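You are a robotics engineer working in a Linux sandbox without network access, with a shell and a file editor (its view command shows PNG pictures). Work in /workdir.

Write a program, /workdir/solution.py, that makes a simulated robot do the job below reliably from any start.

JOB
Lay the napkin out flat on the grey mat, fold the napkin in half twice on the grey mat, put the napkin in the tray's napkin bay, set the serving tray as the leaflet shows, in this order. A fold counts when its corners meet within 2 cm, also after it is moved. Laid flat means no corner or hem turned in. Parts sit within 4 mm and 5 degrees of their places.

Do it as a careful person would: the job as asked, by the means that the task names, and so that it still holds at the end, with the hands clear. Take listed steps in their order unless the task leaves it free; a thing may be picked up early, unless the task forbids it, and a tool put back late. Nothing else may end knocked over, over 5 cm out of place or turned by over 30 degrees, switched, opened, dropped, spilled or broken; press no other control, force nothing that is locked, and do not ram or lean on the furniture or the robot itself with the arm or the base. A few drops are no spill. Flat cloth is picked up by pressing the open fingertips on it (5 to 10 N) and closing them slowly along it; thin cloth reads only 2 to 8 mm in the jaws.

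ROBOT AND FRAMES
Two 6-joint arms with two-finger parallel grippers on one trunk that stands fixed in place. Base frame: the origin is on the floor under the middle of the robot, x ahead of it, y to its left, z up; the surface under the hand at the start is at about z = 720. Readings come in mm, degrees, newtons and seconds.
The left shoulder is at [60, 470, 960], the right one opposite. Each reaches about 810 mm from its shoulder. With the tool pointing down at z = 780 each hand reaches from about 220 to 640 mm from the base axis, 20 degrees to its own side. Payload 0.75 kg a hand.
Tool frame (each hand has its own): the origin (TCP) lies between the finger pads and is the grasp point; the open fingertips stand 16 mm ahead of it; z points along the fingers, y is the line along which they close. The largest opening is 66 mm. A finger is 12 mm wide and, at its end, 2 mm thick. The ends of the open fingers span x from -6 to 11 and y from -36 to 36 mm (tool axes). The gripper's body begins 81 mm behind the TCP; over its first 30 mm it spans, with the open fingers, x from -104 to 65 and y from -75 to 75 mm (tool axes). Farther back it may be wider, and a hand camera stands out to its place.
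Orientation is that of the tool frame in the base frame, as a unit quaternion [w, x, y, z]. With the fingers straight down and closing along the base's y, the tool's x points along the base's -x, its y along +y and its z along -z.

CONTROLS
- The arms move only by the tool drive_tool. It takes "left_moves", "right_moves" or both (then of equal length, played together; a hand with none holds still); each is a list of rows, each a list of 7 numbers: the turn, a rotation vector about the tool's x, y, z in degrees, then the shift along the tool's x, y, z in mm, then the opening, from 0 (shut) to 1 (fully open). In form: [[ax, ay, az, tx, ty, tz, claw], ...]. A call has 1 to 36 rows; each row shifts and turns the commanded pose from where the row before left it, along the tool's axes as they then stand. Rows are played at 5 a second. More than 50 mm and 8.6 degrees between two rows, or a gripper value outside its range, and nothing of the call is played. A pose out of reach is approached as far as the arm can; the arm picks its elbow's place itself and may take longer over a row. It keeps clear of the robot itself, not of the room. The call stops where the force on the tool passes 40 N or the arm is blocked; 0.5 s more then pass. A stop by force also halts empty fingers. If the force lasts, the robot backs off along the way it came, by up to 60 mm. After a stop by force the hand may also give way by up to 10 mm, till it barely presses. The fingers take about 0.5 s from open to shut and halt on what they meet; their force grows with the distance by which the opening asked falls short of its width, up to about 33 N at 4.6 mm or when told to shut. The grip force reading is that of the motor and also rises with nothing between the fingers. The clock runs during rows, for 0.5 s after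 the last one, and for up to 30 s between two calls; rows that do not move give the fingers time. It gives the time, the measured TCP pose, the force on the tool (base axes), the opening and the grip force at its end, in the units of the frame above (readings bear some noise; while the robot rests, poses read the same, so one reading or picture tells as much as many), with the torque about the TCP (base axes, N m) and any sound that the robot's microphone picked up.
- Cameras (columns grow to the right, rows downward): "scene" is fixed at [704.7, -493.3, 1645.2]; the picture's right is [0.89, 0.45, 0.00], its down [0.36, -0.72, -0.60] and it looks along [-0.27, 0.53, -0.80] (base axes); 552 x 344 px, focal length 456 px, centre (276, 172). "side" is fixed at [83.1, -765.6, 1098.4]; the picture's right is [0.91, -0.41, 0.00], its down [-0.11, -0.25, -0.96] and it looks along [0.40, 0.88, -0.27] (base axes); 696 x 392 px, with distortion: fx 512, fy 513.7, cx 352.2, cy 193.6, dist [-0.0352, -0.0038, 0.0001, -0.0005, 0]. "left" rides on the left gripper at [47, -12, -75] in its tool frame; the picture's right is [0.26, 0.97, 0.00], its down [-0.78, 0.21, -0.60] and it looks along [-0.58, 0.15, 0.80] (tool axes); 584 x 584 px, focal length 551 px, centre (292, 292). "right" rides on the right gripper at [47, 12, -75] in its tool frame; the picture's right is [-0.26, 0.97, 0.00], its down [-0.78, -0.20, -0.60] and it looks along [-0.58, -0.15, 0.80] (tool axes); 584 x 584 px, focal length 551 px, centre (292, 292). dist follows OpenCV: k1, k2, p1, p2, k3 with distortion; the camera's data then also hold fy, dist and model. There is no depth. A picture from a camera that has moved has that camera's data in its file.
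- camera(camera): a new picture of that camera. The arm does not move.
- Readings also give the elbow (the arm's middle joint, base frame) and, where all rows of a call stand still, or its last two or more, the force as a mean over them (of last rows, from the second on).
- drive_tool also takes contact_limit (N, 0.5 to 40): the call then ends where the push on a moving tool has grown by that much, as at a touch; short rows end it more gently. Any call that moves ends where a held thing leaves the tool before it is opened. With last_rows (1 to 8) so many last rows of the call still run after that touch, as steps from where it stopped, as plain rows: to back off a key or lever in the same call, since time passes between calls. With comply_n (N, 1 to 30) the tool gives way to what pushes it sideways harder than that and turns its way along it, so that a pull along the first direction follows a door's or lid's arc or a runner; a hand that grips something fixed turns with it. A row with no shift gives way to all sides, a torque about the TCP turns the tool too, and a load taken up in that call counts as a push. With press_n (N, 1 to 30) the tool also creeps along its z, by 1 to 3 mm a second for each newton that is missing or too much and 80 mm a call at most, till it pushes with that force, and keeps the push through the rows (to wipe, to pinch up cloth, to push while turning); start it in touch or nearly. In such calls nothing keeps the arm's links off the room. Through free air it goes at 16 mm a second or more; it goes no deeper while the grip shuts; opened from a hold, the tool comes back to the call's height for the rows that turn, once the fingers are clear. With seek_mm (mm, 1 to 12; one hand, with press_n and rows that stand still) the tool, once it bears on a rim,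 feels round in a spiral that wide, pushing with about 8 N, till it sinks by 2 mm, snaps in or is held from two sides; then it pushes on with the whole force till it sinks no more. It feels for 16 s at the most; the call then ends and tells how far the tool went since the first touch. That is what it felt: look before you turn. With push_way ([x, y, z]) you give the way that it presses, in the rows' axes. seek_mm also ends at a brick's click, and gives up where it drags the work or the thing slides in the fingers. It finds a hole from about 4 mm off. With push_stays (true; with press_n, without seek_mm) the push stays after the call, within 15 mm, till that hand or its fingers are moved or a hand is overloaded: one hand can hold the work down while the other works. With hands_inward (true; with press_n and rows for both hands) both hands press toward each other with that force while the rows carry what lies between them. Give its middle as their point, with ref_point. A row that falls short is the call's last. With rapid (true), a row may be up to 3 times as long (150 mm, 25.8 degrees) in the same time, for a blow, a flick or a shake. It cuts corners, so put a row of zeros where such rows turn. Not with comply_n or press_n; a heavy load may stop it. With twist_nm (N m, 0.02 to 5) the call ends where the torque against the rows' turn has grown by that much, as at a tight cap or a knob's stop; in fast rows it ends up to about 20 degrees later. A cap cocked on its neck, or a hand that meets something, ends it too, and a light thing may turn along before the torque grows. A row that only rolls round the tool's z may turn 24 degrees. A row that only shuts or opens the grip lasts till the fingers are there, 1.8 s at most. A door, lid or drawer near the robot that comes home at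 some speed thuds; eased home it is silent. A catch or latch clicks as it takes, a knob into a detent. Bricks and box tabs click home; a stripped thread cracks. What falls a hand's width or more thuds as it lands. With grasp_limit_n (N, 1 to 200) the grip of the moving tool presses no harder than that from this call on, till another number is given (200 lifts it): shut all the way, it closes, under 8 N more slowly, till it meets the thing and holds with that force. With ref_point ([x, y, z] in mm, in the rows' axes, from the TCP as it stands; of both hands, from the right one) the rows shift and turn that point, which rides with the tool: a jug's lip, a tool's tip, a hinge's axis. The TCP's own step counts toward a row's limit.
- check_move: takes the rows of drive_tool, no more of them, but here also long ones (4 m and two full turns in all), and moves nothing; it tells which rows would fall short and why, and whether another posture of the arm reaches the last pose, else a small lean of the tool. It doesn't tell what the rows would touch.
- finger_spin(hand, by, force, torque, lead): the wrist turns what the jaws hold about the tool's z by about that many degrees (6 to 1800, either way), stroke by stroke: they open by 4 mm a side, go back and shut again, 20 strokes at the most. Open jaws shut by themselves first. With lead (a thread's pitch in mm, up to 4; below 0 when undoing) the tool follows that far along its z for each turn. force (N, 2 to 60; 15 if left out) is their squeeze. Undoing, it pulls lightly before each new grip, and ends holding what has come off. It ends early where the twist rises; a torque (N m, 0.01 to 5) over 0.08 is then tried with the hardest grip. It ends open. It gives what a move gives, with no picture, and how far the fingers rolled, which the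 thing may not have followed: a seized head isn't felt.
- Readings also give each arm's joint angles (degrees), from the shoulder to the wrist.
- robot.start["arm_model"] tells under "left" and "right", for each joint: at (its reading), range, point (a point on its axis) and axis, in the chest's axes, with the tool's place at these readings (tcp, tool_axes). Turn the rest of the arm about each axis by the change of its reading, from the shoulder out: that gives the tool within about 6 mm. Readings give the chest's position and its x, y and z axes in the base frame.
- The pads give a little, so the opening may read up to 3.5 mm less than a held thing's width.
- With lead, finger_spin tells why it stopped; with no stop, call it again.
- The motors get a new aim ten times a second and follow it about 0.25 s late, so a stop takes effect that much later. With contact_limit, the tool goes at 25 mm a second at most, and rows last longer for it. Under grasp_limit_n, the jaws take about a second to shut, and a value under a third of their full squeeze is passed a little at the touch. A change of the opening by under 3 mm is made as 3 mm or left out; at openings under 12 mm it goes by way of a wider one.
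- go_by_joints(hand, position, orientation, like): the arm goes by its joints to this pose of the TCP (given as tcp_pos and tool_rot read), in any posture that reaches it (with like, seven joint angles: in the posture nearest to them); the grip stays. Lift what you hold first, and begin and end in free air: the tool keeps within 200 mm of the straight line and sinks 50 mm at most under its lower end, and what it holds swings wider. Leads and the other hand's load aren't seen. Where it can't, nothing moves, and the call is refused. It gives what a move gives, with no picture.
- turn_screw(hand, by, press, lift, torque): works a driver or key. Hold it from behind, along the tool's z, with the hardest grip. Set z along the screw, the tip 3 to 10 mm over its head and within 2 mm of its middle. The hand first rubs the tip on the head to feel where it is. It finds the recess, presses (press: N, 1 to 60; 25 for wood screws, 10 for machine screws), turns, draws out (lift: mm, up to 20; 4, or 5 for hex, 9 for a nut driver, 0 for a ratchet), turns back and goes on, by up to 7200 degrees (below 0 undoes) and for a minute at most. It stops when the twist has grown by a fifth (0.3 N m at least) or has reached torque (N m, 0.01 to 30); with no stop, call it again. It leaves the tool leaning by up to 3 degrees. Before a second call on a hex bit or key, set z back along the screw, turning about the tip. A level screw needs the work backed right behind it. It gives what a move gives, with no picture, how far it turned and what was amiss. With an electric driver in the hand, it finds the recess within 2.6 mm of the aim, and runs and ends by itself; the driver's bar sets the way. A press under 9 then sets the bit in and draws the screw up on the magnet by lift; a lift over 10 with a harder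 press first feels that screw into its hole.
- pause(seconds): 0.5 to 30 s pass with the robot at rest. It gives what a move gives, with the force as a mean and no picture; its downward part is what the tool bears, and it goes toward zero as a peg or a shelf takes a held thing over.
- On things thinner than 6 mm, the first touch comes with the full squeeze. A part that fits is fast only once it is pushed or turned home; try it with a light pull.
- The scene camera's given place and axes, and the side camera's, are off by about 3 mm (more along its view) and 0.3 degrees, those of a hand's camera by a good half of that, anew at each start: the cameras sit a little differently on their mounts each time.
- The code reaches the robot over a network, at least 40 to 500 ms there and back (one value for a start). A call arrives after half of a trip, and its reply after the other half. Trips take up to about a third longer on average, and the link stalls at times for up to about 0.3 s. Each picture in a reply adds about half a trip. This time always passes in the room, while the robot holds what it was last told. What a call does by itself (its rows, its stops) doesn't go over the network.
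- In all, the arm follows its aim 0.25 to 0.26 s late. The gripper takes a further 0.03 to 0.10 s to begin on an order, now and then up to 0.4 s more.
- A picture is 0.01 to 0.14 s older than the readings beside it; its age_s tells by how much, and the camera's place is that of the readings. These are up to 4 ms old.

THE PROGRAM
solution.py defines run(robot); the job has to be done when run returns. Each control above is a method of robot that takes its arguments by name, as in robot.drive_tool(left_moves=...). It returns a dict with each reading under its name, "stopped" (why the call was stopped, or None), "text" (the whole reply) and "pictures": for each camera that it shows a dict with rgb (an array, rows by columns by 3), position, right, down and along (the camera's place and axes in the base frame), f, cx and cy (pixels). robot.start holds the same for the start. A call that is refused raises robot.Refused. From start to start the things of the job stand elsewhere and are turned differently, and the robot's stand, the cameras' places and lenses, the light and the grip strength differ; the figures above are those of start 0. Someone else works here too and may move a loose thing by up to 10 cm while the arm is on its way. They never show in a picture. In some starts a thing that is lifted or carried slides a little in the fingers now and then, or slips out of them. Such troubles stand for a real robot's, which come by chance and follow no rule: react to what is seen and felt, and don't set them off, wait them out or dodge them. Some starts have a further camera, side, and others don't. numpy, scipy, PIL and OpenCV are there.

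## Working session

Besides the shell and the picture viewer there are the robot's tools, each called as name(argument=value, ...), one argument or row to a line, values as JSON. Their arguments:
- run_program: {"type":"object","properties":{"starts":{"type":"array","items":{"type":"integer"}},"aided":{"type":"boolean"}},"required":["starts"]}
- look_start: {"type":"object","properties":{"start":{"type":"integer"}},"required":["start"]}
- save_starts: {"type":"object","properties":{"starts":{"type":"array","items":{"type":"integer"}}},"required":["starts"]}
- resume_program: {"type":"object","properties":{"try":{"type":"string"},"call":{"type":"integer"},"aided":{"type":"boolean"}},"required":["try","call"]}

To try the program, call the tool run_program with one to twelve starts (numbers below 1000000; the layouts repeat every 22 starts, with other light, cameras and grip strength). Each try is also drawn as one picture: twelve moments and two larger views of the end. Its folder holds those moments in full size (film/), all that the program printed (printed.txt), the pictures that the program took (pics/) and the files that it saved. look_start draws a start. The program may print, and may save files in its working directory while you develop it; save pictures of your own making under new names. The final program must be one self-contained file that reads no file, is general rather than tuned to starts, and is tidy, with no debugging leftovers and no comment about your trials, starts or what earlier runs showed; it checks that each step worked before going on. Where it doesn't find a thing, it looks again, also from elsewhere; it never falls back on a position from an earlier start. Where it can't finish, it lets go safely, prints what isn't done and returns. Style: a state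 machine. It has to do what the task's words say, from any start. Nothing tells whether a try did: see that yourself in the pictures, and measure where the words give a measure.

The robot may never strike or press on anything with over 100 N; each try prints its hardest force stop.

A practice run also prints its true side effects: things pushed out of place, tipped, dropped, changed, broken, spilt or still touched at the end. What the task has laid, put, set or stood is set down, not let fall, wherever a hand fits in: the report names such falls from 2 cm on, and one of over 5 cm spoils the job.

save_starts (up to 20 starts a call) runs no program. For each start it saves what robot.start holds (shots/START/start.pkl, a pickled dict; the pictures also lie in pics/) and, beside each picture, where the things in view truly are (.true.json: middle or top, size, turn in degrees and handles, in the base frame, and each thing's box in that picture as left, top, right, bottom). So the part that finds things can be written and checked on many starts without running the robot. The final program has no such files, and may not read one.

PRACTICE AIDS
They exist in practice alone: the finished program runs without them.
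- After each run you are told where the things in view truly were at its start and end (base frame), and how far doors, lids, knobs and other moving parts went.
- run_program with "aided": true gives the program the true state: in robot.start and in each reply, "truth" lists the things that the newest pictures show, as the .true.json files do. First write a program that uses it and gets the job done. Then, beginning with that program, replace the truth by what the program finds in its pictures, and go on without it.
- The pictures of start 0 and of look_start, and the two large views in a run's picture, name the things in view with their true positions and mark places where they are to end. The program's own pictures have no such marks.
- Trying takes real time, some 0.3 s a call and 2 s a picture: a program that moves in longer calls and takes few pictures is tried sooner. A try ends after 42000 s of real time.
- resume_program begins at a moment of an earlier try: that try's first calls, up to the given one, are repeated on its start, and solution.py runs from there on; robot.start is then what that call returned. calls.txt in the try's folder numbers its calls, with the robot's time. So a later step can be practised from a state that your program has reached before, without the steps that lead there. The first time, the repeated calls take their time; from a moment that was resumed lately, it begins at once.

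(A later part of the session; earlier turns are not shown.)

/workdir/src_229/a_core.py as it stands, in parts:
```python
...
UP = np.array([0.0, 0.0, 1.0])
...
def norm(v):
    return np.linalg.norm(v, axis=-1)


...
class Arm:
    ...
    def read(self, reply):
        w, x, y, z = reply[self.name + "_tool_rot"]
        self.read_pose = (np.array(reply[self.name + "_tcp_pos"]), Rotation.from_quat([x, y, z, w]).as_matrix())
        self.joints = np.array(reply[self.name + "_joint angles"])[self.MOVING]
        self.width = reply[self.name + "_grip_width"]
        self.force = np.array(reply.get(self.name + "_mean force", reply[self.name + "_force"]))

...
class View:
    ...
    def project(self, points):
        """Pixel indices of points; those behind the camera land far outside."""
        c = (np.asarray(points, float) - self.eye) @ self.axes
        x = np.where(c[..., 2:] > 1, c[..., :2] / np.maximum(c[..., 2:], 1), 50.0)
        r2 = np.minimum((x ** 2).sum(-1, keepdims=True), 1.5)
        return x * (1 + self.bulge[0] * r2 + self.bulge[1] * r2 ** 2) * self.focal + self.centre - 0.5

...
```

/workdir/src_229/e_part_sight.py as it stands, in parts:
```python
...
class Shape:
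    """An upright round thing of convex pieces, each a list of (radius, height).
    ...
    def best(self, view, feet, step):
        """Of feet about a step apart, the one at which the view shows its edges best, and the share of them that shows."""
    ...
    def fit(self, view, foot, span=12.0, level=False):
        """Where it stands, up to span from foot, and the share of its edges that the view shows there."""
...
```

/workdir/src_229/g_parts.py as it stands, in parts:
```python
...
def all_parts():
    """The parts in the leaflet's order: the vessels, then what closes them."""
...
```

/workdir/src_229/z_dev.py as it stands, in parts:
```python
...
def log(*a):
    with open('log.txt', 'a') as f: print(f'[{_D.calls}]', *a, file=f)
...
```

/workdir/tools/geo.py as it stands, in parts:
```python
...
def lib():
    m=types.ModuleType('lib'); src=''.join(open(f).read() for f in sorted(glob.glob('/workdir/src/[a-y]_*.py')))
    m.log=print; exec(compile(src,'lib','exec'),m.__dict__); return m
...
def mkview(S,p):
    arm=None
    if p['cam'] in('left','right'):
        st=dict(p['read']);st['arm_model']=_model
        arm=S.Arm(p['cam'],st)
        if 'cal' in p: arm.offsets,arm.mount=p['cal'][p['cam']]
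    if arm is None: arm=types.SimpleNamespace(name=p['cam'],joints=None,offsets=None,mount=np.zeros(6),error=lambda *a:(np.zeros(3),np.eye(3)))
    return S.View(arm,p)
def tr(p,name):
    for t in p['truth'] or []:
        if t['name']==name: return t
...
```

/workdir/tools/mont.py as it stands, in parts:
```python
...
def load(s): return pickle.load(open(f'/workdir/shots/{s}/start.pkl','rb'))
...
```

View /workdir/view/m.png

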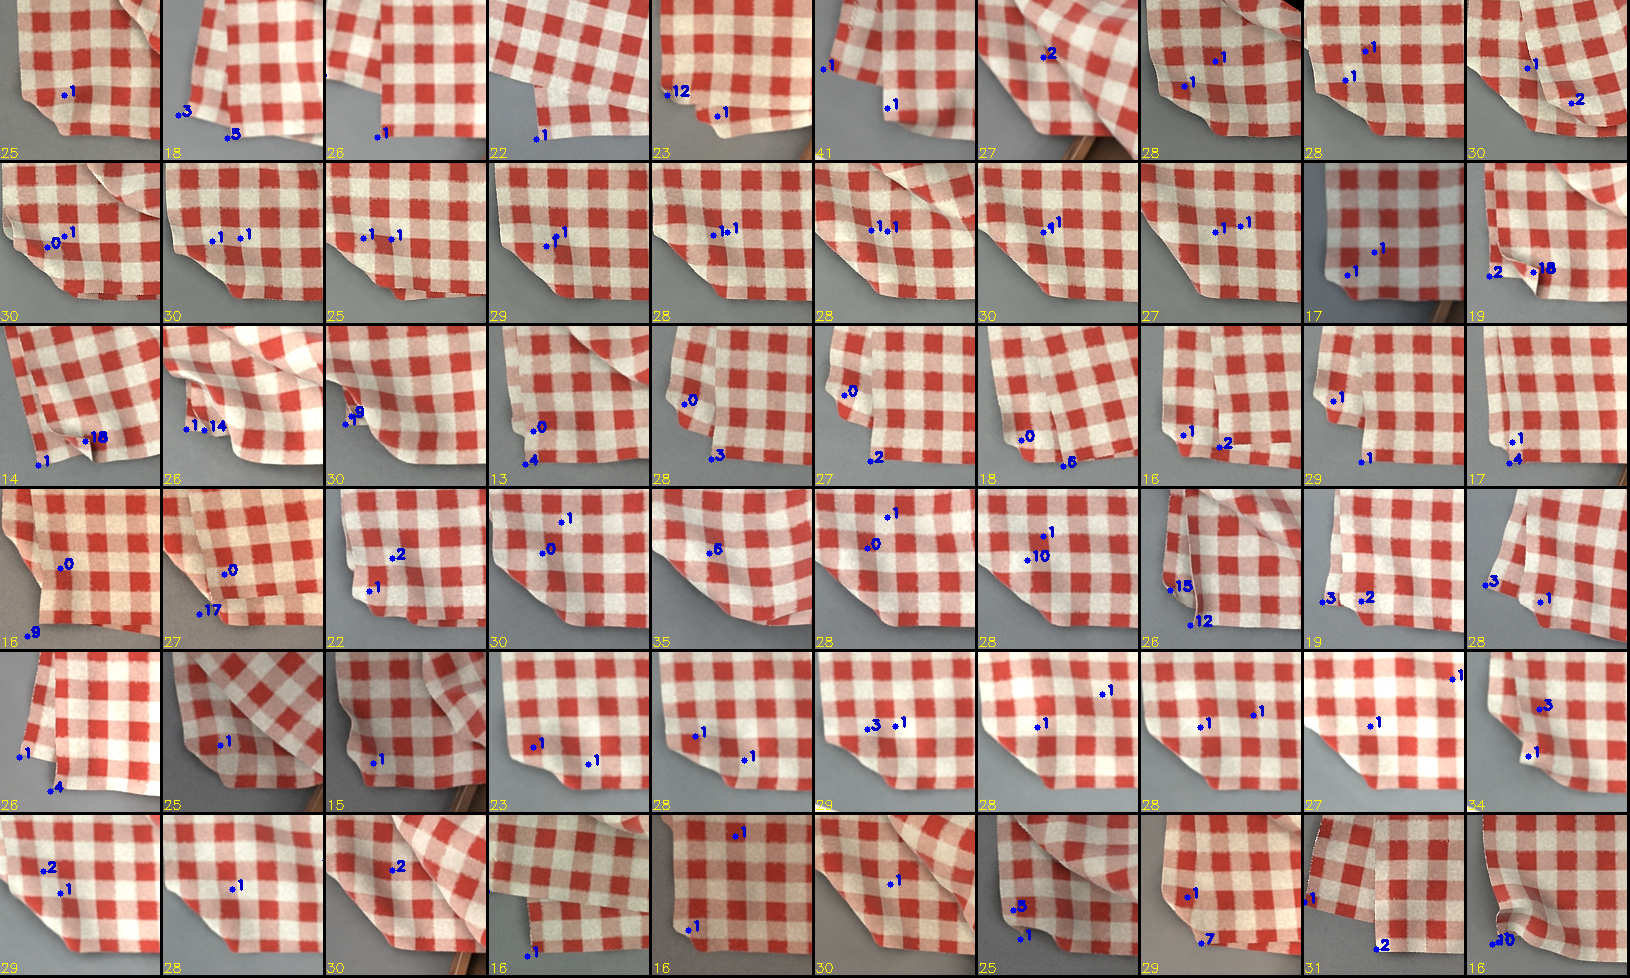

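```bash
cd /workdir/tools; grep -n "BENCH =" -B1 -A1 ../src/a_core.py | cut -c1-170; cat > mo.py <<'E'
from geo import *
from multiprocessing import Pool
from collections import defaultdict
S=lib(); S.log=lambda *a:None; cv2.setNumThreads(1); UP=S.UP
KNOB=S.Shape([(7,11),(7,22),(4,25)])
def feats(v,part,home,span=14):
    foot,share=part.shape.fit(v,home,span); mouth=S.Shape([(part.seat.shape.rims[1][0],part.depth)])
    m=mouth.fit(v,foot,4,level=True)[1]; m2=mouth.fit(v,home,8,level=True)[1]; kf,k=KNOB.fit(v,foot,4,level=True)
    vf,vs=part.seat.shape.fit(v,home-(part.seat.height-part.depth)*UP,14)
    return share,foot[2]-home[2],m,m2,k,S.norm(kf-foot),vs
def one(d):
    out=[]
    try: L=open(d+'/log.txt').read(); I={int(c):i for i,c in enumerate(re.findall(r'^--- (\d+) camera',open(d+'/text.txt').read(),re.M))}
    except: return out
    if 'check_tray' not in L: return out
    cs=[int(c) for c in re.findall(r'\[(\d+)\] == aim_at_seat',L)][-4:]; ids=[I[min(k for k in I if k>c)] for c in cs]
    c=int(re.findall(r'\[(\d+)\] == check_tray',L)[-1]); ids+=[I[k] for k in I if k>c][:4]
    for i in ids:
        p=pickle.load(open(d+f'/p{i:03d}.pkl','rb'))
        if p['cam']=='scene': continue
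        v=mkview(S,p); best=None
        for part in S.all_parts()[4:]:
            t=tr(p,part.seat.name)
            if t:
                home=np.array([*t['centre'][:2],726+part.seat.height-part.depth]); off=S.norm(v.project(home+12*UP)-292)
                if not best or off<best[0]: best=off,part,home
        if not best: continue
        _,part,home=best; t=tr(p,part.name); closed=bool(t) and S.norm(np.array(t['centre'][:2])-home[:2])<4
        out.append((part.colour,bool(closed),feats(v,part,home)))
    return out
if __name__=='__main__':
  D=[d for d in sorted(glob.glob('/workdir/runs/*_start*')) if 215<=int(d.split('/')[-1][:3])<229]
  with Pool(2) as P: R=sum(P.map(one,D),[])
  G=defaultdict(list)
  for c,k,f in R: G[c,k].append(f)
  print('share dz mouth mouth2 knob knoboff vessel')
  for k in sorted(G): print(k,len(G[k]),*[f"{a:.2f}/{b:.2f}/{c:.2f}" for a,b,c in np.percentile(G[k],[0,50,100],0).T])
E
timeout 200 python3 mo.py
```

```text
87-    GIVE = np.array([0, 1.75, 2.1, 0, 0, 0]) * 1e-4     # degrees for each N mm
88:    BENCH = np.array([208.0, 615.0, 836.0])     # a corner of the bench that the arms stand on
89-    HAND = np.array([[-30, 0, -96, 44], [0, 0, -96, 38], [0, 0, -150, 14],
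share dz mouth mouth2 knob knoboff vessel
('black', False) 14 0.73/0.77/1.00 -4.99/-1.95/6.89 0.76/1.00/1.00 1.00/1.00/1.00 0.40/0.62/0.80 4.10/6.76/9.48 0.90/0.95/1.00
('black', True) 13 0.91/1.00/1.00 -1.65/2.71/4.70 0.37/0.53/0.60 0.34/0.66/0.79 0.71/0.97/0.99 0.00/0.73/7.59 0.69/0.77/0.83
('blue', False) 11 0.70/0.99/1.00 -6.35/-0.65/2.58 0.86/1.00/1.00 0.82/0.91/1.00 0.48/0.66/0.90 4.38/7.59/8.30 0.90/0.92/1.00
('blue', True) 13 0.93/1.00/1.00 -3.65/0.44/5.36 0.49/0.59/0.70 0.49/0.64/0.81 0.80/0.99/1.00 0.00/0.20/6.48 0.66/0.75/0.81
('green', False) 11 0.74/0.94/0.99 -2.69/-1.03/2.08 1.00/1.00/1.00 1.00/1.00/1.00 0.43/0.60/0.84 2.00/8.30/9.48 0.89/0.94/1.00
('green', True) 13 0.97/1.00/1.00 -0.93/1.12/4.35 0.43/0.52/0.70 0.51/0.67/0.79 0.69/0.78/0.99 0.00/6.48/8.18 0.67/0.77/0.81
('yellow', False) 17 0.76/0.82/0.90 -8.24/-3.87/-0.42 0.61/1.00/1.00 0.91/1.00/1.00 0.72/0.89/0.96 1.56/5.69/7.59 0.76/0.96/1.00
('yellow', True) 12 0.87/1.00/1.00 -6.45/3.41/6.40 0.57/0.88/0.96 0.74/0.86/0.94 0.58/0.71/0.90 4.88/5.44/6.93 0.71/0.76/0.85
```

```bash
cd /workdir; wc -l src/*.py; cat src/g_parts.py
```

```text
   695 src/a_core.py
    71 src/b_calib.py
   108 src/c_plan.py
   245 src/d_cloth_sight.py
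   143 src/e_part_sight.py
   733 src/f_cloth.py
   466 src/g_parts.py
   127 src/h_job.py
   107 src/z_dev.py
  2695 total


# --------------------------------------------------------- setting the tray

WELLS_X, WELL_DEPTH = 125.0, 14.0
ABOVE_ALL = TABLE + 175


class Part:
    """A vessel that goes into the well at that y of the tray, or a cap that goes onto a vessel."""

    def __init__(self, name, colour, shape, height, grip, plug, seat):
        self.name, self.colour, self.shape, self.height, self.seat = name, colour, shape, height, seat
        self.grip, self.width = grip        # the height at which it is held, and its width there
        self.plug, self.depth = plug        # radius and length of what goes into the seat
        self.foot, self.lies, self.seated, self.pressed = None, False, False, not self.is_cap
        self.setter = None                  # the arm that set it, and how high that arm saw its seat

    @property
    def is_cap(self):
        return isinstance(self.seat, Part)

    def is_in(self, arm):
        return arm.opening == 0 and abs(arm.width + 1.5 - self.width) < 4

    def held_at(self, foot, R):
        """The TCP that holds it, standing at foot, close to the fingertips."""
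        return foot + self.grip * UP - R[:, 2] * (TIP - 6)


def all_parts():
    """The parts in the leaflet's order: the vessels, then what closes them."""
    pots = [Part(name + " pot", colour, POT, 46, (33, 44), (22, WELL_DEPTH), y)
            for name, colour, y in (("salt", "blue", 32.2), ("oregano", "green", -32.2), ("pepper", "black", -96.6))]
    cruet = Part("oil cruet", "yellow", CRUET, 95, (50, 44), (22, WELL_DEPTH), 96.6)
    lids = [Part(pot.colour + " lid", pot.colour, LID, 25, (23, 14), (16, 7.5), pot) for pot in pots]
    return [*pots, cruet, *lids, Part("yellow stopper", "yellow", STOPPER, 26, (22.5, 22.6), (6, 11.5), cruet)]


def hand_points(opening):
    """Points on the outside of the hand, in tool axes."""
    fingers = [(x * (8 + 0.15 * back), y * (opening / 2 + thick), TIP - back) for back in (0, 15, 35, 55, 75)
               for x in (-1, 1) for y in (-1, 1) for thick in (0, min(2 + 0.4 * back, 75 - opening / 2))]
    body = [(x, y * half, z) for x, half in ((-104, 28), (-75, 28), (-45, 75), (-5, 75), (35, 75), (65, 42))
            for y in np.linspace(-1, 1, 7) for z in (-81, -111)]
    return np.array(fingers + body)


class TraySteps:
    """The states that set the tray. Each returns the next one."""

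    def room(self, points, part, beyond=None, sag=0.0):
        """How far points keep from the table, the tray, the other parts, even if they sag, and a leaflet just beyond x."""
        points = points.reshape(-1, 3)
        heights = points[:, 2] - TABLE
        gaps = [heights, np.maximum(-self.tray.margin(points), heights - 20), np.maximum(-self.bay.margin(points), heights - 28)]
        if beyond is not None:
            gaps.append(max(beyond + 44, 600) + 0.25 * heights - points[:, 0])
        for other in self.parts:
            if other is not part and other.foot is not None:
                radii = np.where(points[:, 2] > other.foot[2] + 76, 12, other.shape.radius)
                gaps.append(np.maximum(norm((points - other.foot)[:, :2]) - radii, points[:, 2] - sag - other.foot[2] - other.height))
        return np.min(gaps)

    def nearest_arm(self, spot):
        return min(self.body.arms, key=lambda arm: norm(spot - arm.shoulder))

    def park(self, arm):
        stop = arm.aim((300, 440 * arm.side, 1060), 20, opening=JAW)
        if norm(arm.place - stop[0]) > 40:
            self.travel(arm, stop)

    def travel(self, arm, stop):
        """Take the empty hand over everything to a stop."""
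        p, R, _ = stop
        above = [(at(arm.place, ABOVE_ALL), None, None)] if arm.place[2] < ABOVE_ALL - 15 else []
        if p[2] < ABOVE_ALL - 15:
            above.append((at(p, ABOVE_ALL), arm.nearest_attitude(at(p, ABOVE_ALL), *arm.stance(p, R)), stop[2]))
        self.body.go(arm, *above, stop, speed=230)

    def look_closely(self, arm, spot):
        out = heading(arm.azimuth(spot))
        for distance, slant in ((distance, slant) for distance in (175, 240, 320) for slant in range(33, 66, 4)):
            stop = arm.sighting(spot + distance * (turn(np.cross(out, UP) * slant) @ UP), spot, bearing(out))
            if stop and self.room(stop[0] + hand_points(JAW) @ stop[1].T, None, spot[0], sag=24) > 12:
                self.park(self.body.other(arm))
                self.travel(arm, stop)
                _D.tag = 'inspect!'  #D
                return self.body.view(arm)
        raise Trouble(f"the {arm.name} camera cannot look at {np.round(spot)}")

    def see_tray(self):
        """Find the tray anew; the parts that sit in it have gone along with it."""
        views, before = [], self.tray
        for arm in self.body.arms:
            self.park(self.body.other(arm))
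            for x in (-60, 60):
                self.travel(arm, arm.overlooking(before.place(x, 0), 520))
                _D.tag = 'tray!'  #D
                views.append(self.body.view(arm))
        self.tray = find_tray(views)
        log('   tray', self.tray.middle - before.middle, self.tray.yaw - before.yaw)  #D
        for part in self.parts:
            if part.seated:
                part.foot = self.tray.place(*before.own(part.foot), part.foot[2])

    def find_parts(self):
        """Look over the table beside the tray for the parts that are not in it yet."""
        self.see_tray()
        loose = [part for part in self.parts if not part.seated]
        for part in loose[:]:
            if part.setter and (not part.is_cap or part.seat.seated) and (self.verify(part) or part.foot is not None):
                loose.remove(part)
        right, views, edge = self.right, [], self.tray.middle[1] - 135
        spots = [(320, -60), (540, -40), (560, -160), (420, -220), (320, -160), (430, 20), (480, -300), (400, 300), (280, 80), (540, 150)]
        self.park(self.left)
        for count, (x, y) in enumerate(spots, 1):
            self.travel(right, right.overlooking(np.array([x, edge + y, TABLE]), 450))
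            _D.tag = 'parts!'  #D
            views.append(self.body.view(right))
            if count in (5, 7, 10) and self.place_parts(loose, views, (TABLE, TRAY_TOP, BAY_FLOOR + 6) if count == 10 else (TABLE,)):
                break
        return "choose_way"

    def place_parts(self, loose, views, levels):
        """Give each of the loose parts its place by the views; returns whether they show them all."""
        taken = [part.foot for part in self.parts if part not in loose]

        def allowed(points, level):
            on = self.tray.margin(points) < -8 if level == TABLE else self.tray.margin(points) > 0
            return np.all([on] + [norm((points - foot)[..., :2]) > 31 for foot in taken], 0)

        for part in sorted(loose, key=lambda part: (CRUET, LID, POT, STOPPER).index(part.shape)):
            found = [(*part.shape.agree(views, foot), score) for level in levels
                     for score, foot in find_standing(views, part.colour, part.shape, level, allowed) if score > 0.3]
            foot, share, _ = max(found, key=lambda option: option[1] + option[2], default=(None, 0, 0))
            log('   found', part.name, [f'{f[1]:.2f}/{f[2]:.2f}' for f in found], off(part, foot))  #D
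            part.foot, part.lies = foot if share > 0.6 else None, False
            if part.foot is None and not part.is_cap:
                found = [find_lying(views, part.colour, part.shape, level, allowed) for level in levels]
                score, middle, _ = max(found, key=lambda option: option[0])
                log('   lying', round(score, 2), middle)  #D
                if score > 0.5:
                    part.foot, part.lies = middle - part.shape.radius * UP, True
            taken += [] if part.foot is None else [part.foot]
        return all(part.foot is not None for part in loose)

    def home(self, part):
        """Where its foot is when it sits in its place."""
        if part.is_cap:
            return part.seat.foot + (part.seat.height - part.depth) * UP
        return self.tray.place(WELLS_X, part.seat, TRAY_TOP - part.depth)

    def stances(self, arm, part, foot, push=8):
        """For each lean at which the hand can be at the part standing at foot: the cost and roll of its best way."""
        found, hand = {}, hand_points(min(part.width + 18, JAW) if foot[2] < TABLE + 4 else part.width + 9)
        for lean in range(-35, 56, 5) if norm((foot - arm.shoulder)[:2]) < 775 else ():
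            for roll in sorted(range(-160, 161, 20), key=abs):
                if lean in found and found[lean][0] < 0.15 * abs(roll):
                    break
                R = facing(arm.azimuth(foot) + roll, lean)
                p = part.held_at(foot, R)
                if arm.reaches(p, R, 1.3) and arm.reaches(p - R[:, 2] * 55, R) and arm.reaches(p - 8 * UP, R, 0.3):
                    room = self.room(np.array([p + hand @ R.T - R[:, 2] * back for back in (0, 28, 55)]), part, foot[0])
                    cost = 0.15 * abs(roll) + 2 * max(0, 12 - room) + max(0, push - arm.strength(p, R))
                    if room > 1 and (lean not in found or cost < found[lean][0]):
                        found[lean] = cost, roll
        return found

    def carrying(self, arm, part, goal, lean, rolls):
        """Feet and tool axes that carry the part upright, and as low as is safe, to above a goal; or None."""
        shares = np.linspace(0, 1, 3 + int(max(abs(rolls[1] - rolls[0]) / 20, norm(goal - part.foot) / 40)))
        hand, base = hand_points(part.width), Shape.circle(part.shape.radius, 0)[::4]
        for rise in (36, 46, 64, 86, 112, 135):
            feet = np.array([part.foot + (goal - part.foot) * share for share in shares])
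            ramps = [end[2] + over - 0.6 * np.maximum(norm((feet - end)[:, :2]) - 55, 0)
                     for end, over in ((part.foot, 28), (goal, part.depth + 32))]
            feet[:, 2] = np.maximum(TABLE + rise, np.maximum(*ramps))
            way = [(foot, facing(arm.azimuth(foot) + rolls[0] + (rolls[1] - rolls[0]) * share, lean)) for foot, share in zip(feet, shares)]
            swept = np.linspace(feet[:-1], feet[1:], 4)[..., None, :] + base
            if self.room(swept, part, sag=12) > 13 and all(
                    arm.reaches(part.held_at(foot, R), R) and self.room(part.held_at(foot, R) + hand @ R.T, part) > 13 for foot, R in way):
                return way
        return None

    def best_move(self, part, goal, stretch=np.inf):
        """The arm and the way for it to carry the part to a goal, or None; the farther arm may stretch only that far."""
        options = []
        for arm in self.body.arms:
            first = self.stances(arm, part, part.foot)
            if first and (arm is self.nearest_arm(goal) or norm((goal - arm.shoulder)[:2]) < stretch):
                last = self.stances(arm, part, goal, 28 if goal[2] > TRAY_TOP else 8)
                if arm is self.nearest_arm(part.foot) or norm((part.foot - arm.shoulder)[:2]) < stretch:
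                    options += [(first[lean][0] + last[lean][0] + 0.4 * abs(lean - 15), arm, lean, (first[lean][1], last[lean][1]))
                                for lean in first if lean in last]
        for _, arm, lean, rolls in sorted(options, key=lambda option: option[0]):
            way = self.carrying(arm, part, goal, lean, rolls)
            if way:
                _D.move = ('   move', part.name, arm.name, 'lean', lean, 'rolls', rolls, 'rise', round(way[1][0][2] - TABLE), 'to', goal, 'strength', arm.strength(part.held_at(goal, way[-1][1]), way[-1][1]))  #D
                return arm, way
        return None

    def free_spots(self, part):
        """Where on the table the part may be put for a while."""
        patch = np.concatenate([Shape.circle(radius, 15) for radius in (12, 42)])
        spots = [np.array([x, self.tray.middle[1] + y, TABLE])
                 for x in np.arange(max(250, self.mat.middle[0] - 292), 520, 30) for y in range(-330, 331, 15)]
        return [spot for spot in spots if self.room(spot + patch, part) > 14 and norm(spot - part.foot) > 25]

    def plan_move(self, part, stretch):
        """Plan the part's move: into its place, or first to a free spot from where a hand can take it there."""
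        foot, home = part.foot, self.home(part)
        self.part, self.goal, self.move = part, home, norm((foot - home)[:2]) > 40 and self.best_move(part, home, stretch)
        if self.move:
            return "aim_at_seat"
        setter, spots = self.nearest_arm(home), self.free_spots(part)
        spots.sort(key=lambda spot: max(norm(spot - setter.shoulder), 560) + max(norm(spot - self.right.shoulder), 600)
                   + 0.15 * norm(spot - foot))
        for spot in spots[:50]:
            part.foot = spot
            onward = self.best_move(part, home, stretch)
            part.foot = foot
            self.goal, self.move = spot, onward and self.best_move(part, spot, stretch)
            if self.move:
                return "take_part"
        return None

    def choose_way(self):
        """Choose what to do next: all the vessels come first, then their caps."""
        loose = [part for part in self.parts if not part.seated]
        self.part = next((part for part in self.parts if part.seated and not part.pressed), None)
        if self.part or not loose:
            return "press_cap" if self.part else "check_tray"
        part = self.part = next((part for part in loose if part.lies), loose[0])
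        if part.lies or part.shape is STOPPER and part.foot is not None and part.foot[2] < TABLE + 10:
            self.toppled = self.see_toppled(part)
            if self.toppled[1] is not None:
                return "right_part"
        for stretch in (715, 775):
            for part in loose:
                state = part.is_cap == loose[0].is_cap and part.foot is not None and self.plan_move(part, stretch)
                if state:
                    return state
        raise Trouble(f"the {loose[0].name} is not seen standing where a hand can fetch it")

    def see_toppled(self, part):
        """Look from close above at a part that may lie on its side: where it is to be held, and the way to its foot or None."""
        arm = self.nearest_arm(part.foot)
        self.park(self.body.other(arm))
        self.travel(arm, arm.overlooking(part.foot, 280, ANY_ROLL))
        _D.tag = 'cork!'  #D
        view = self.body.view(arm)
        if part.is_cap:
            return stopper_pose(view, part.foot)
        score, middle, way = find_lying([view], part.colour, part.shape, part.foot[2],
                                        lambda points, _: norm((points - part.foot)[..., :2]) < 40)
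        log('   toppled', round(score, 2), middle, round(bearing(way)), _D.truth.get(part.name))  #D
        if score < 0.45:
            raise Trouble(f"the {part.name} is not where it was")
        return middle, way

    def righting(self, arm, middle, down):
        """Ways to take the lying part and stand it up, or else to lay it down more handily: cost, arm, first axes, goal, last axes."""
        hand, upward, on_head = hand_points(self.part.width + 18), turn(np.cross(UP, down) * 80), down[2] > 0.5

        def fits(spot, R):
            p = spot - R[:, 2] * (TIP - 5)
            return (all(arm.reaches(p + away, R) for away in (0 * UP, 50 * UP, -55 * R[:, 2]))
                    and self.room(np.array([p + hand @ R.T - R[:, 2] * back for back in (0, 28, 55)]), self.part, spot[0], 10) > -1)

        along = arm.azimuth(middle) if on_head else bearing(down)
        grasps = [(abs(bank) + 0.1 * abs(lean - 15), turn(down * bank) @ facing(yaw, lean))
                  for yaw in (along, along + 180) for lean in (-32, -15, 0, 25, 48) for bank in (0, -12, 12, -20, 20)]
        spots = sorted(self.free_spots(self.part), key=lambda spot: norm(spot[:2] - [430, 240 * arm.side]))[:18:3]
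        standing, lying = (17 if self.part.is_cap else 30) * UP, self.part.shape.radius * UP
        for cost, R in (grasp for grasp in grasps if fits(middle, grasp[1])):
            for spot in spots:
                if on_head:
                    ends = [(100, spot + lying, turn(0, 0, yaw) @ turn(R[:, 1] * pitch) @ R)
                            for yaw in range(-180, 180, 30) for pitch in (70, -70)]
                else:
                    ends = [(0.1 * abs(yaw), spot + standing, turn(0, 0, yaw) @ upward @ R) for yaw in range(-180, 180, 30)]
                    ends += [(100, spot + lying, turn(0, 0, arm.azimuth(spot) + off - along) @ R) for off in (25, 70, -60)]
                yield from ((cost + more, arm, R, goal, last) for more, goal, last in ends if fits(goal, last))

    def right_part(self):
        """Take a part that lies on its side across its width, and stand it on its foot."""
        middle, ways = self.toppled[0], [way for arm in self.body.arms for way in self.righting(arm, *self.toppled)]
        if not ways:
            raise Trouble(f"no hand can stand the {self.part.name} up")
        _, arm, R, goal, last = min(ways, key=lambda way: way[0] + 50 * (way[1] is not self.nearest_arm(middle)))
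        log('   righting', arm.name, round(_), middle, round(bearing(self.toppled[1])), np.round(arm.stance(middle, R)), goal, np.round(arm.stance(goal, last)), _D.truth.get(self.part.name))  #D
        self.move, p = (arm, None), goal - last[:, 2] * (TIP - 5)
        self.park(self.body.other(arm))
        self.travel(arm, (middle - R[:, 2] * 66, R, JAW))
        self.close_on_part(middle - R[:, 2] * (TIP - 5), R)
        self.travel(arm, (p + 50 * UP, last, None))
        self.body.lower(arm, [(p + rise * UP, last) for rise in (2, 0, -2)])
        pic(self.body, arm, 'stood'); log('   stood', _D.truth.get(self.part.name))  #D
        self.release()
        return "find_parts"

    def aim_at_seat(self):
        """Measure the well or the vessel that the part goes into, with the hand that will set it."""
        part, arm = self.part, self.move[0]
        shape, foot = (part.seat.shape, part.seat.foot) if part.is_cap else (WELL, self.goal)
        found, share = shape.fit(self.look_closely(arm, foot + shape.height * UP), foot, 16)
        log('   seat', arm.name, found - foot, round(share, 2))  #D
        if share < 0.7 or abs(found[2] - foot[2]) > 13:
            if part.is_cap:
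                part.seat.seated = False
            raise Trouble(f"the place for the {part.name} is not where it was")
        self.goal = self.goal + found - foot
        return "take_part"

    def close_on_part(self, p, R):
        """Come along the fingers to a pose and close them on the part."""
        body, part, arm = self.body, self.part, self.move[0]
        body.go(arm, (p - R[:, 2] * 32, R, min(part.width + 18, JAW)), speed=90)
        for backs in ((26, 20, 14), (9, 4, 0)):
            body.trace(arm, [(p - R[:, 2] * back, R) for back in backs])
        body.grip(arm, part.width + 6)
        body.grip(arm, 0, 2)
        _D.tag = 'held!'; body.view(arm); log('   grasp w', arm.width, arm.place - p)  #D
        if not part.is_in(arm):
            self.release()
            raise Trouble(f"the fingers did not get the {part.name}")

    def take_part(self):
        body, part, (arm, way) = self.body, self.part, self.move
        R, least, part.setter = way[0][1], 0.85 if part.shape is STOPPER else 0.5 if part.setter else 0.65, None
        log(*getattr(_D, 'move', ''))  #D
        self.park(body.other(arm))
        self.travel(arm, (part.held_at(part.foot, R) - R[:, 2] * 55, R, JAW))
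        _D.tag = 'part!'  #D
        foot, share = part.shape.fit(body.view(arm), part.foot, 16)
        log('   part', foot - part.foot, round(share, 2), off(part, foot))  #D
        if share < least or abs(foot[2] - part.foot[2]) > 13:
            raise Trouble(f"the {part.name} is not where it was")
        part.foot = foot
        self.close_on_part(part.held_at(foot, R), R)
        p, R = arm.pose
        self.in_hand, self.upright = (foot - p) @ R * [1, 0, 1], UP @ R
        return "carry_part"

    def carry_part(self):
        """Carry the part to above its goal, and see there how it sits in the fingers."""
        body, part, (arm, way) = self.body, self.part, self.move
        feet = [at(arm.place + arm.pose[1] @ self.in_hand, way[0][0][2])] + [foot for foot, _ in way[1:-1]] + [at(self.goal, way[-1][0][2])]
        axes = [turn_between(R @ self.upright, UP) @ R for _, R in way]
        body.go(arm, *[(foot - R @ self.in_hand, R, None) for foot, R in zip(feet, axes)], speed=90)
        if not part.is_in(arm):
            raise Trouble(f"the {part.name} slipped from the hand")
        p, R = arm.pose
        _D.tag = 'carried!'  #D
        foot, share = part.shape.fit(body.view(arm), p + R @ self.in_hand, 8)
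        log('   carried fit', (foot - p) @ R - self.in_hand, round(share, 2), 'true', off(part, foot), _D.truth.get(part.name, {}).get('tilt'), 'w', arm.width)  #D
        if share > 0.62:
            self.in_hand = (at(foot, (p + R @ self.in_hand)[2]) - p if part.shape is LID else foot - p) @ R
        return "seat_part" if norm((self.goal - self.home(part))[:2]) < 25 else "stand_part"

    def entering(self, R, tilt, aside):
        """Poses that dip the lowest edge of the tilted part into its seat, slide it to the wall and right it there."""
        part, poses = self.part, []
        low = -unit(np.cross(R[:, 1], UP))
        dip, slide = part.plug * np.sin(np.radians(tilt)), tilt * part.plug / 55
        keys = np.array([(tilt, -slide, 0), (tilt, -slide, 1.5 * dip), (tilt, 0.9 * slide, 2 * dip),
                         (0, 0.7 * slide, 2.6 * dip), (0, 0.4 * slide, part.depth if tilt else 6)])
        for angle, shift, sunk in np.concatenate([np.linspace(a, b, 5)[1:] for a, b in zip(keys, keys[1:])][-4 if tilt else -1:]):
            tilted = turn(R[:, 1] * -angle)
            edge = self.goal + aside + (part.depth - sunk) * UP + low * (part.plug + shift)
            poses.append((edge - tilted @ (low * part.plug + R @ self.in_hand), tilted @ R))
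        return poses

    def release(self):
        body, arm = self.body, self.move[0]
        body.grip(arm, min(self.part.width + 9, JAW), 2)
        body.go(arm, (arm.place - arm.pose[1][:, 2] * 55, arm.pose[1], None), speed=100)

    def above_goal(self):
        arm = self.move[0]
        return (arm.place + arm.pose[1] @ self.in_hand - self.goal)[2]

    def seat_part(self):
        """Lower the part into its seat, push it home and let go."""
        body, part, (arm, way) = self.body, self.part, self.move
        R, step = turn_between(way[-1][1] @ self.upright, UP) @ way[-1][1], 2.5 if part.is_cap else 4.0
        part.setter, part.pressed = (arm, self.goal[2]), not part.is_cap
        for aside in ((0, 0), (0, 0), (1, 0), (-1, 0), (0, 1), (0, -1)):
            body.lower(arm, self.entering(R, 0 if part.is_cap else 10, step * np.array([*aside, 0])))
            body.push(arm, (4,))
            log('      above', round(self.above_goal(), 1))  #D
            if not part.is_in(arm):
                raise Trouble(f"the {part.name} slipped from the hand")
            if self.above_goal() < (part.depth - 2.5 if part.is_cap else 6):
                body.push(arm, (10, 17, 24, 30) if part.is_cap else (8,), self.above_goal() - (1.5 if part.shape is LID else -1))
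                part.pressed |= self.above_goal() < 2.5
                log('      left', round(self.above_goal(), 1))  #D
                if part.is_cap and self.above_goal() < -12:
                    raise Trouble(f"the {part.name} went down beside its place")
                self.release()
                return "check_part"
            body.go(arm, (arm.place + 30 * UP, arm.pose[1], None), speed=80)
        raise Trouble(f"the {part.name} does not go into its place")

    def stand_part(self):
        """Stand the part on the table."""
        body, part, (arm, way) = self.body, self.part, self.move
        R = turn_between(way[-1][1] @ self.upright, UP) @ way[-1][1]
        body.lower(arm, [(self.goal + rise * UP - R @ self.in_hand, R) for rise in (2, 0, -2)])
        body.push(arm, (3, 5))
        if self.above_goal() > 10:
            raise Trouble(f"the {part.name} does not come down to the table")
        part.foot = at(arm.place + arm.pose[1] @ self.in_hand, self.goal[2])
        self.release()
        return "choose_way"

    def put_back(self):
        """Take the part that would not go in back to where it stood."""
        arm, way = self.move
        self.goal, self.move = self.part.foot, (arm, way[::-1])
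        self.carry_part()
        self.stand_part()
        return "find_parts"

    def verify(self, part):
        """Look whether the part sits upright in its place; a vessel that sticks there askew is noted to be taken out."""
        (arm, height), home = part.setter, self.home(part)
        view = self.look_closely(arm, home + part.height * UP)
        foot, share = part.shape.fit(view, at(home, height), 14)
        log('   verify', part.name, foot - home, 'proud', round(foot[2] - height, 1), round(share, 2), seat_error(part))  #D
        share *= norm((foot - home)[:2]) < 16
        part.seated = share > (0.85 if part.is_cap else 0.78) and foot[2] - height < 8
        part.foot = at(foot, home[2]) if part.seated else foot if share > 0.55 and not part.is_cap else None
        return part.seated

    def check_part(self):
        if not self.verify(self.part):
            raise Trouble(f"the {self.part.name} does not sit in its place")
        return "choose_way"

    def press_cap(self):
        """Press a cap that may stand proud down with the shut fingers."""
        body, part, arm = self.body, self.part, self.nearest_arm(self.part.foot)
        foot, share = part.shape.fit(self.look_closely(arm, part.foot + part.height * UP), part.foot, 16)
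        part.pressed = True
        top = foot + part.height * UP
        ways = [(cost + 0.4 * abs(lean), facing(arm.azimuth(foot) + roll, lean))
                for lean, (cost, roll) in self.stances(arm, part, foot, 28).items()]
        ways = [(cost, top - R[:, 2] * (TIP - 2), R) for cost, R in ways if arm.reaches(top - R[:, 2] * TIP + 40 * UP, R)]
        if share < 0.65 or not ways:
            part.seated = False
            raise Trouble(f"the {part.name} cannot be pressed down")
        _, p, R = min(ways, key=lambda way: way[0])
        self.travel(arm, (p - R[:, 2] * 45, R, 4))
        body.lower(arm, [(p + rise * UP, R) for rise in (3, 0)])
        body.push(arm, (6, 14, 22, 29))
        body.go(arm, (p - R[:, 2] * 45, R, None), speed=100)
        return "check_part"

    def check_tray(self):
        """Look once more at every cap, which shows that its vessel is in place too."""
        for cap in (part for part in self.parts if part.is_cap):
            if not self.verify(cap):
                raise Trouble(f"the {cap.name} is no longer in its place")
        return "finish"
```

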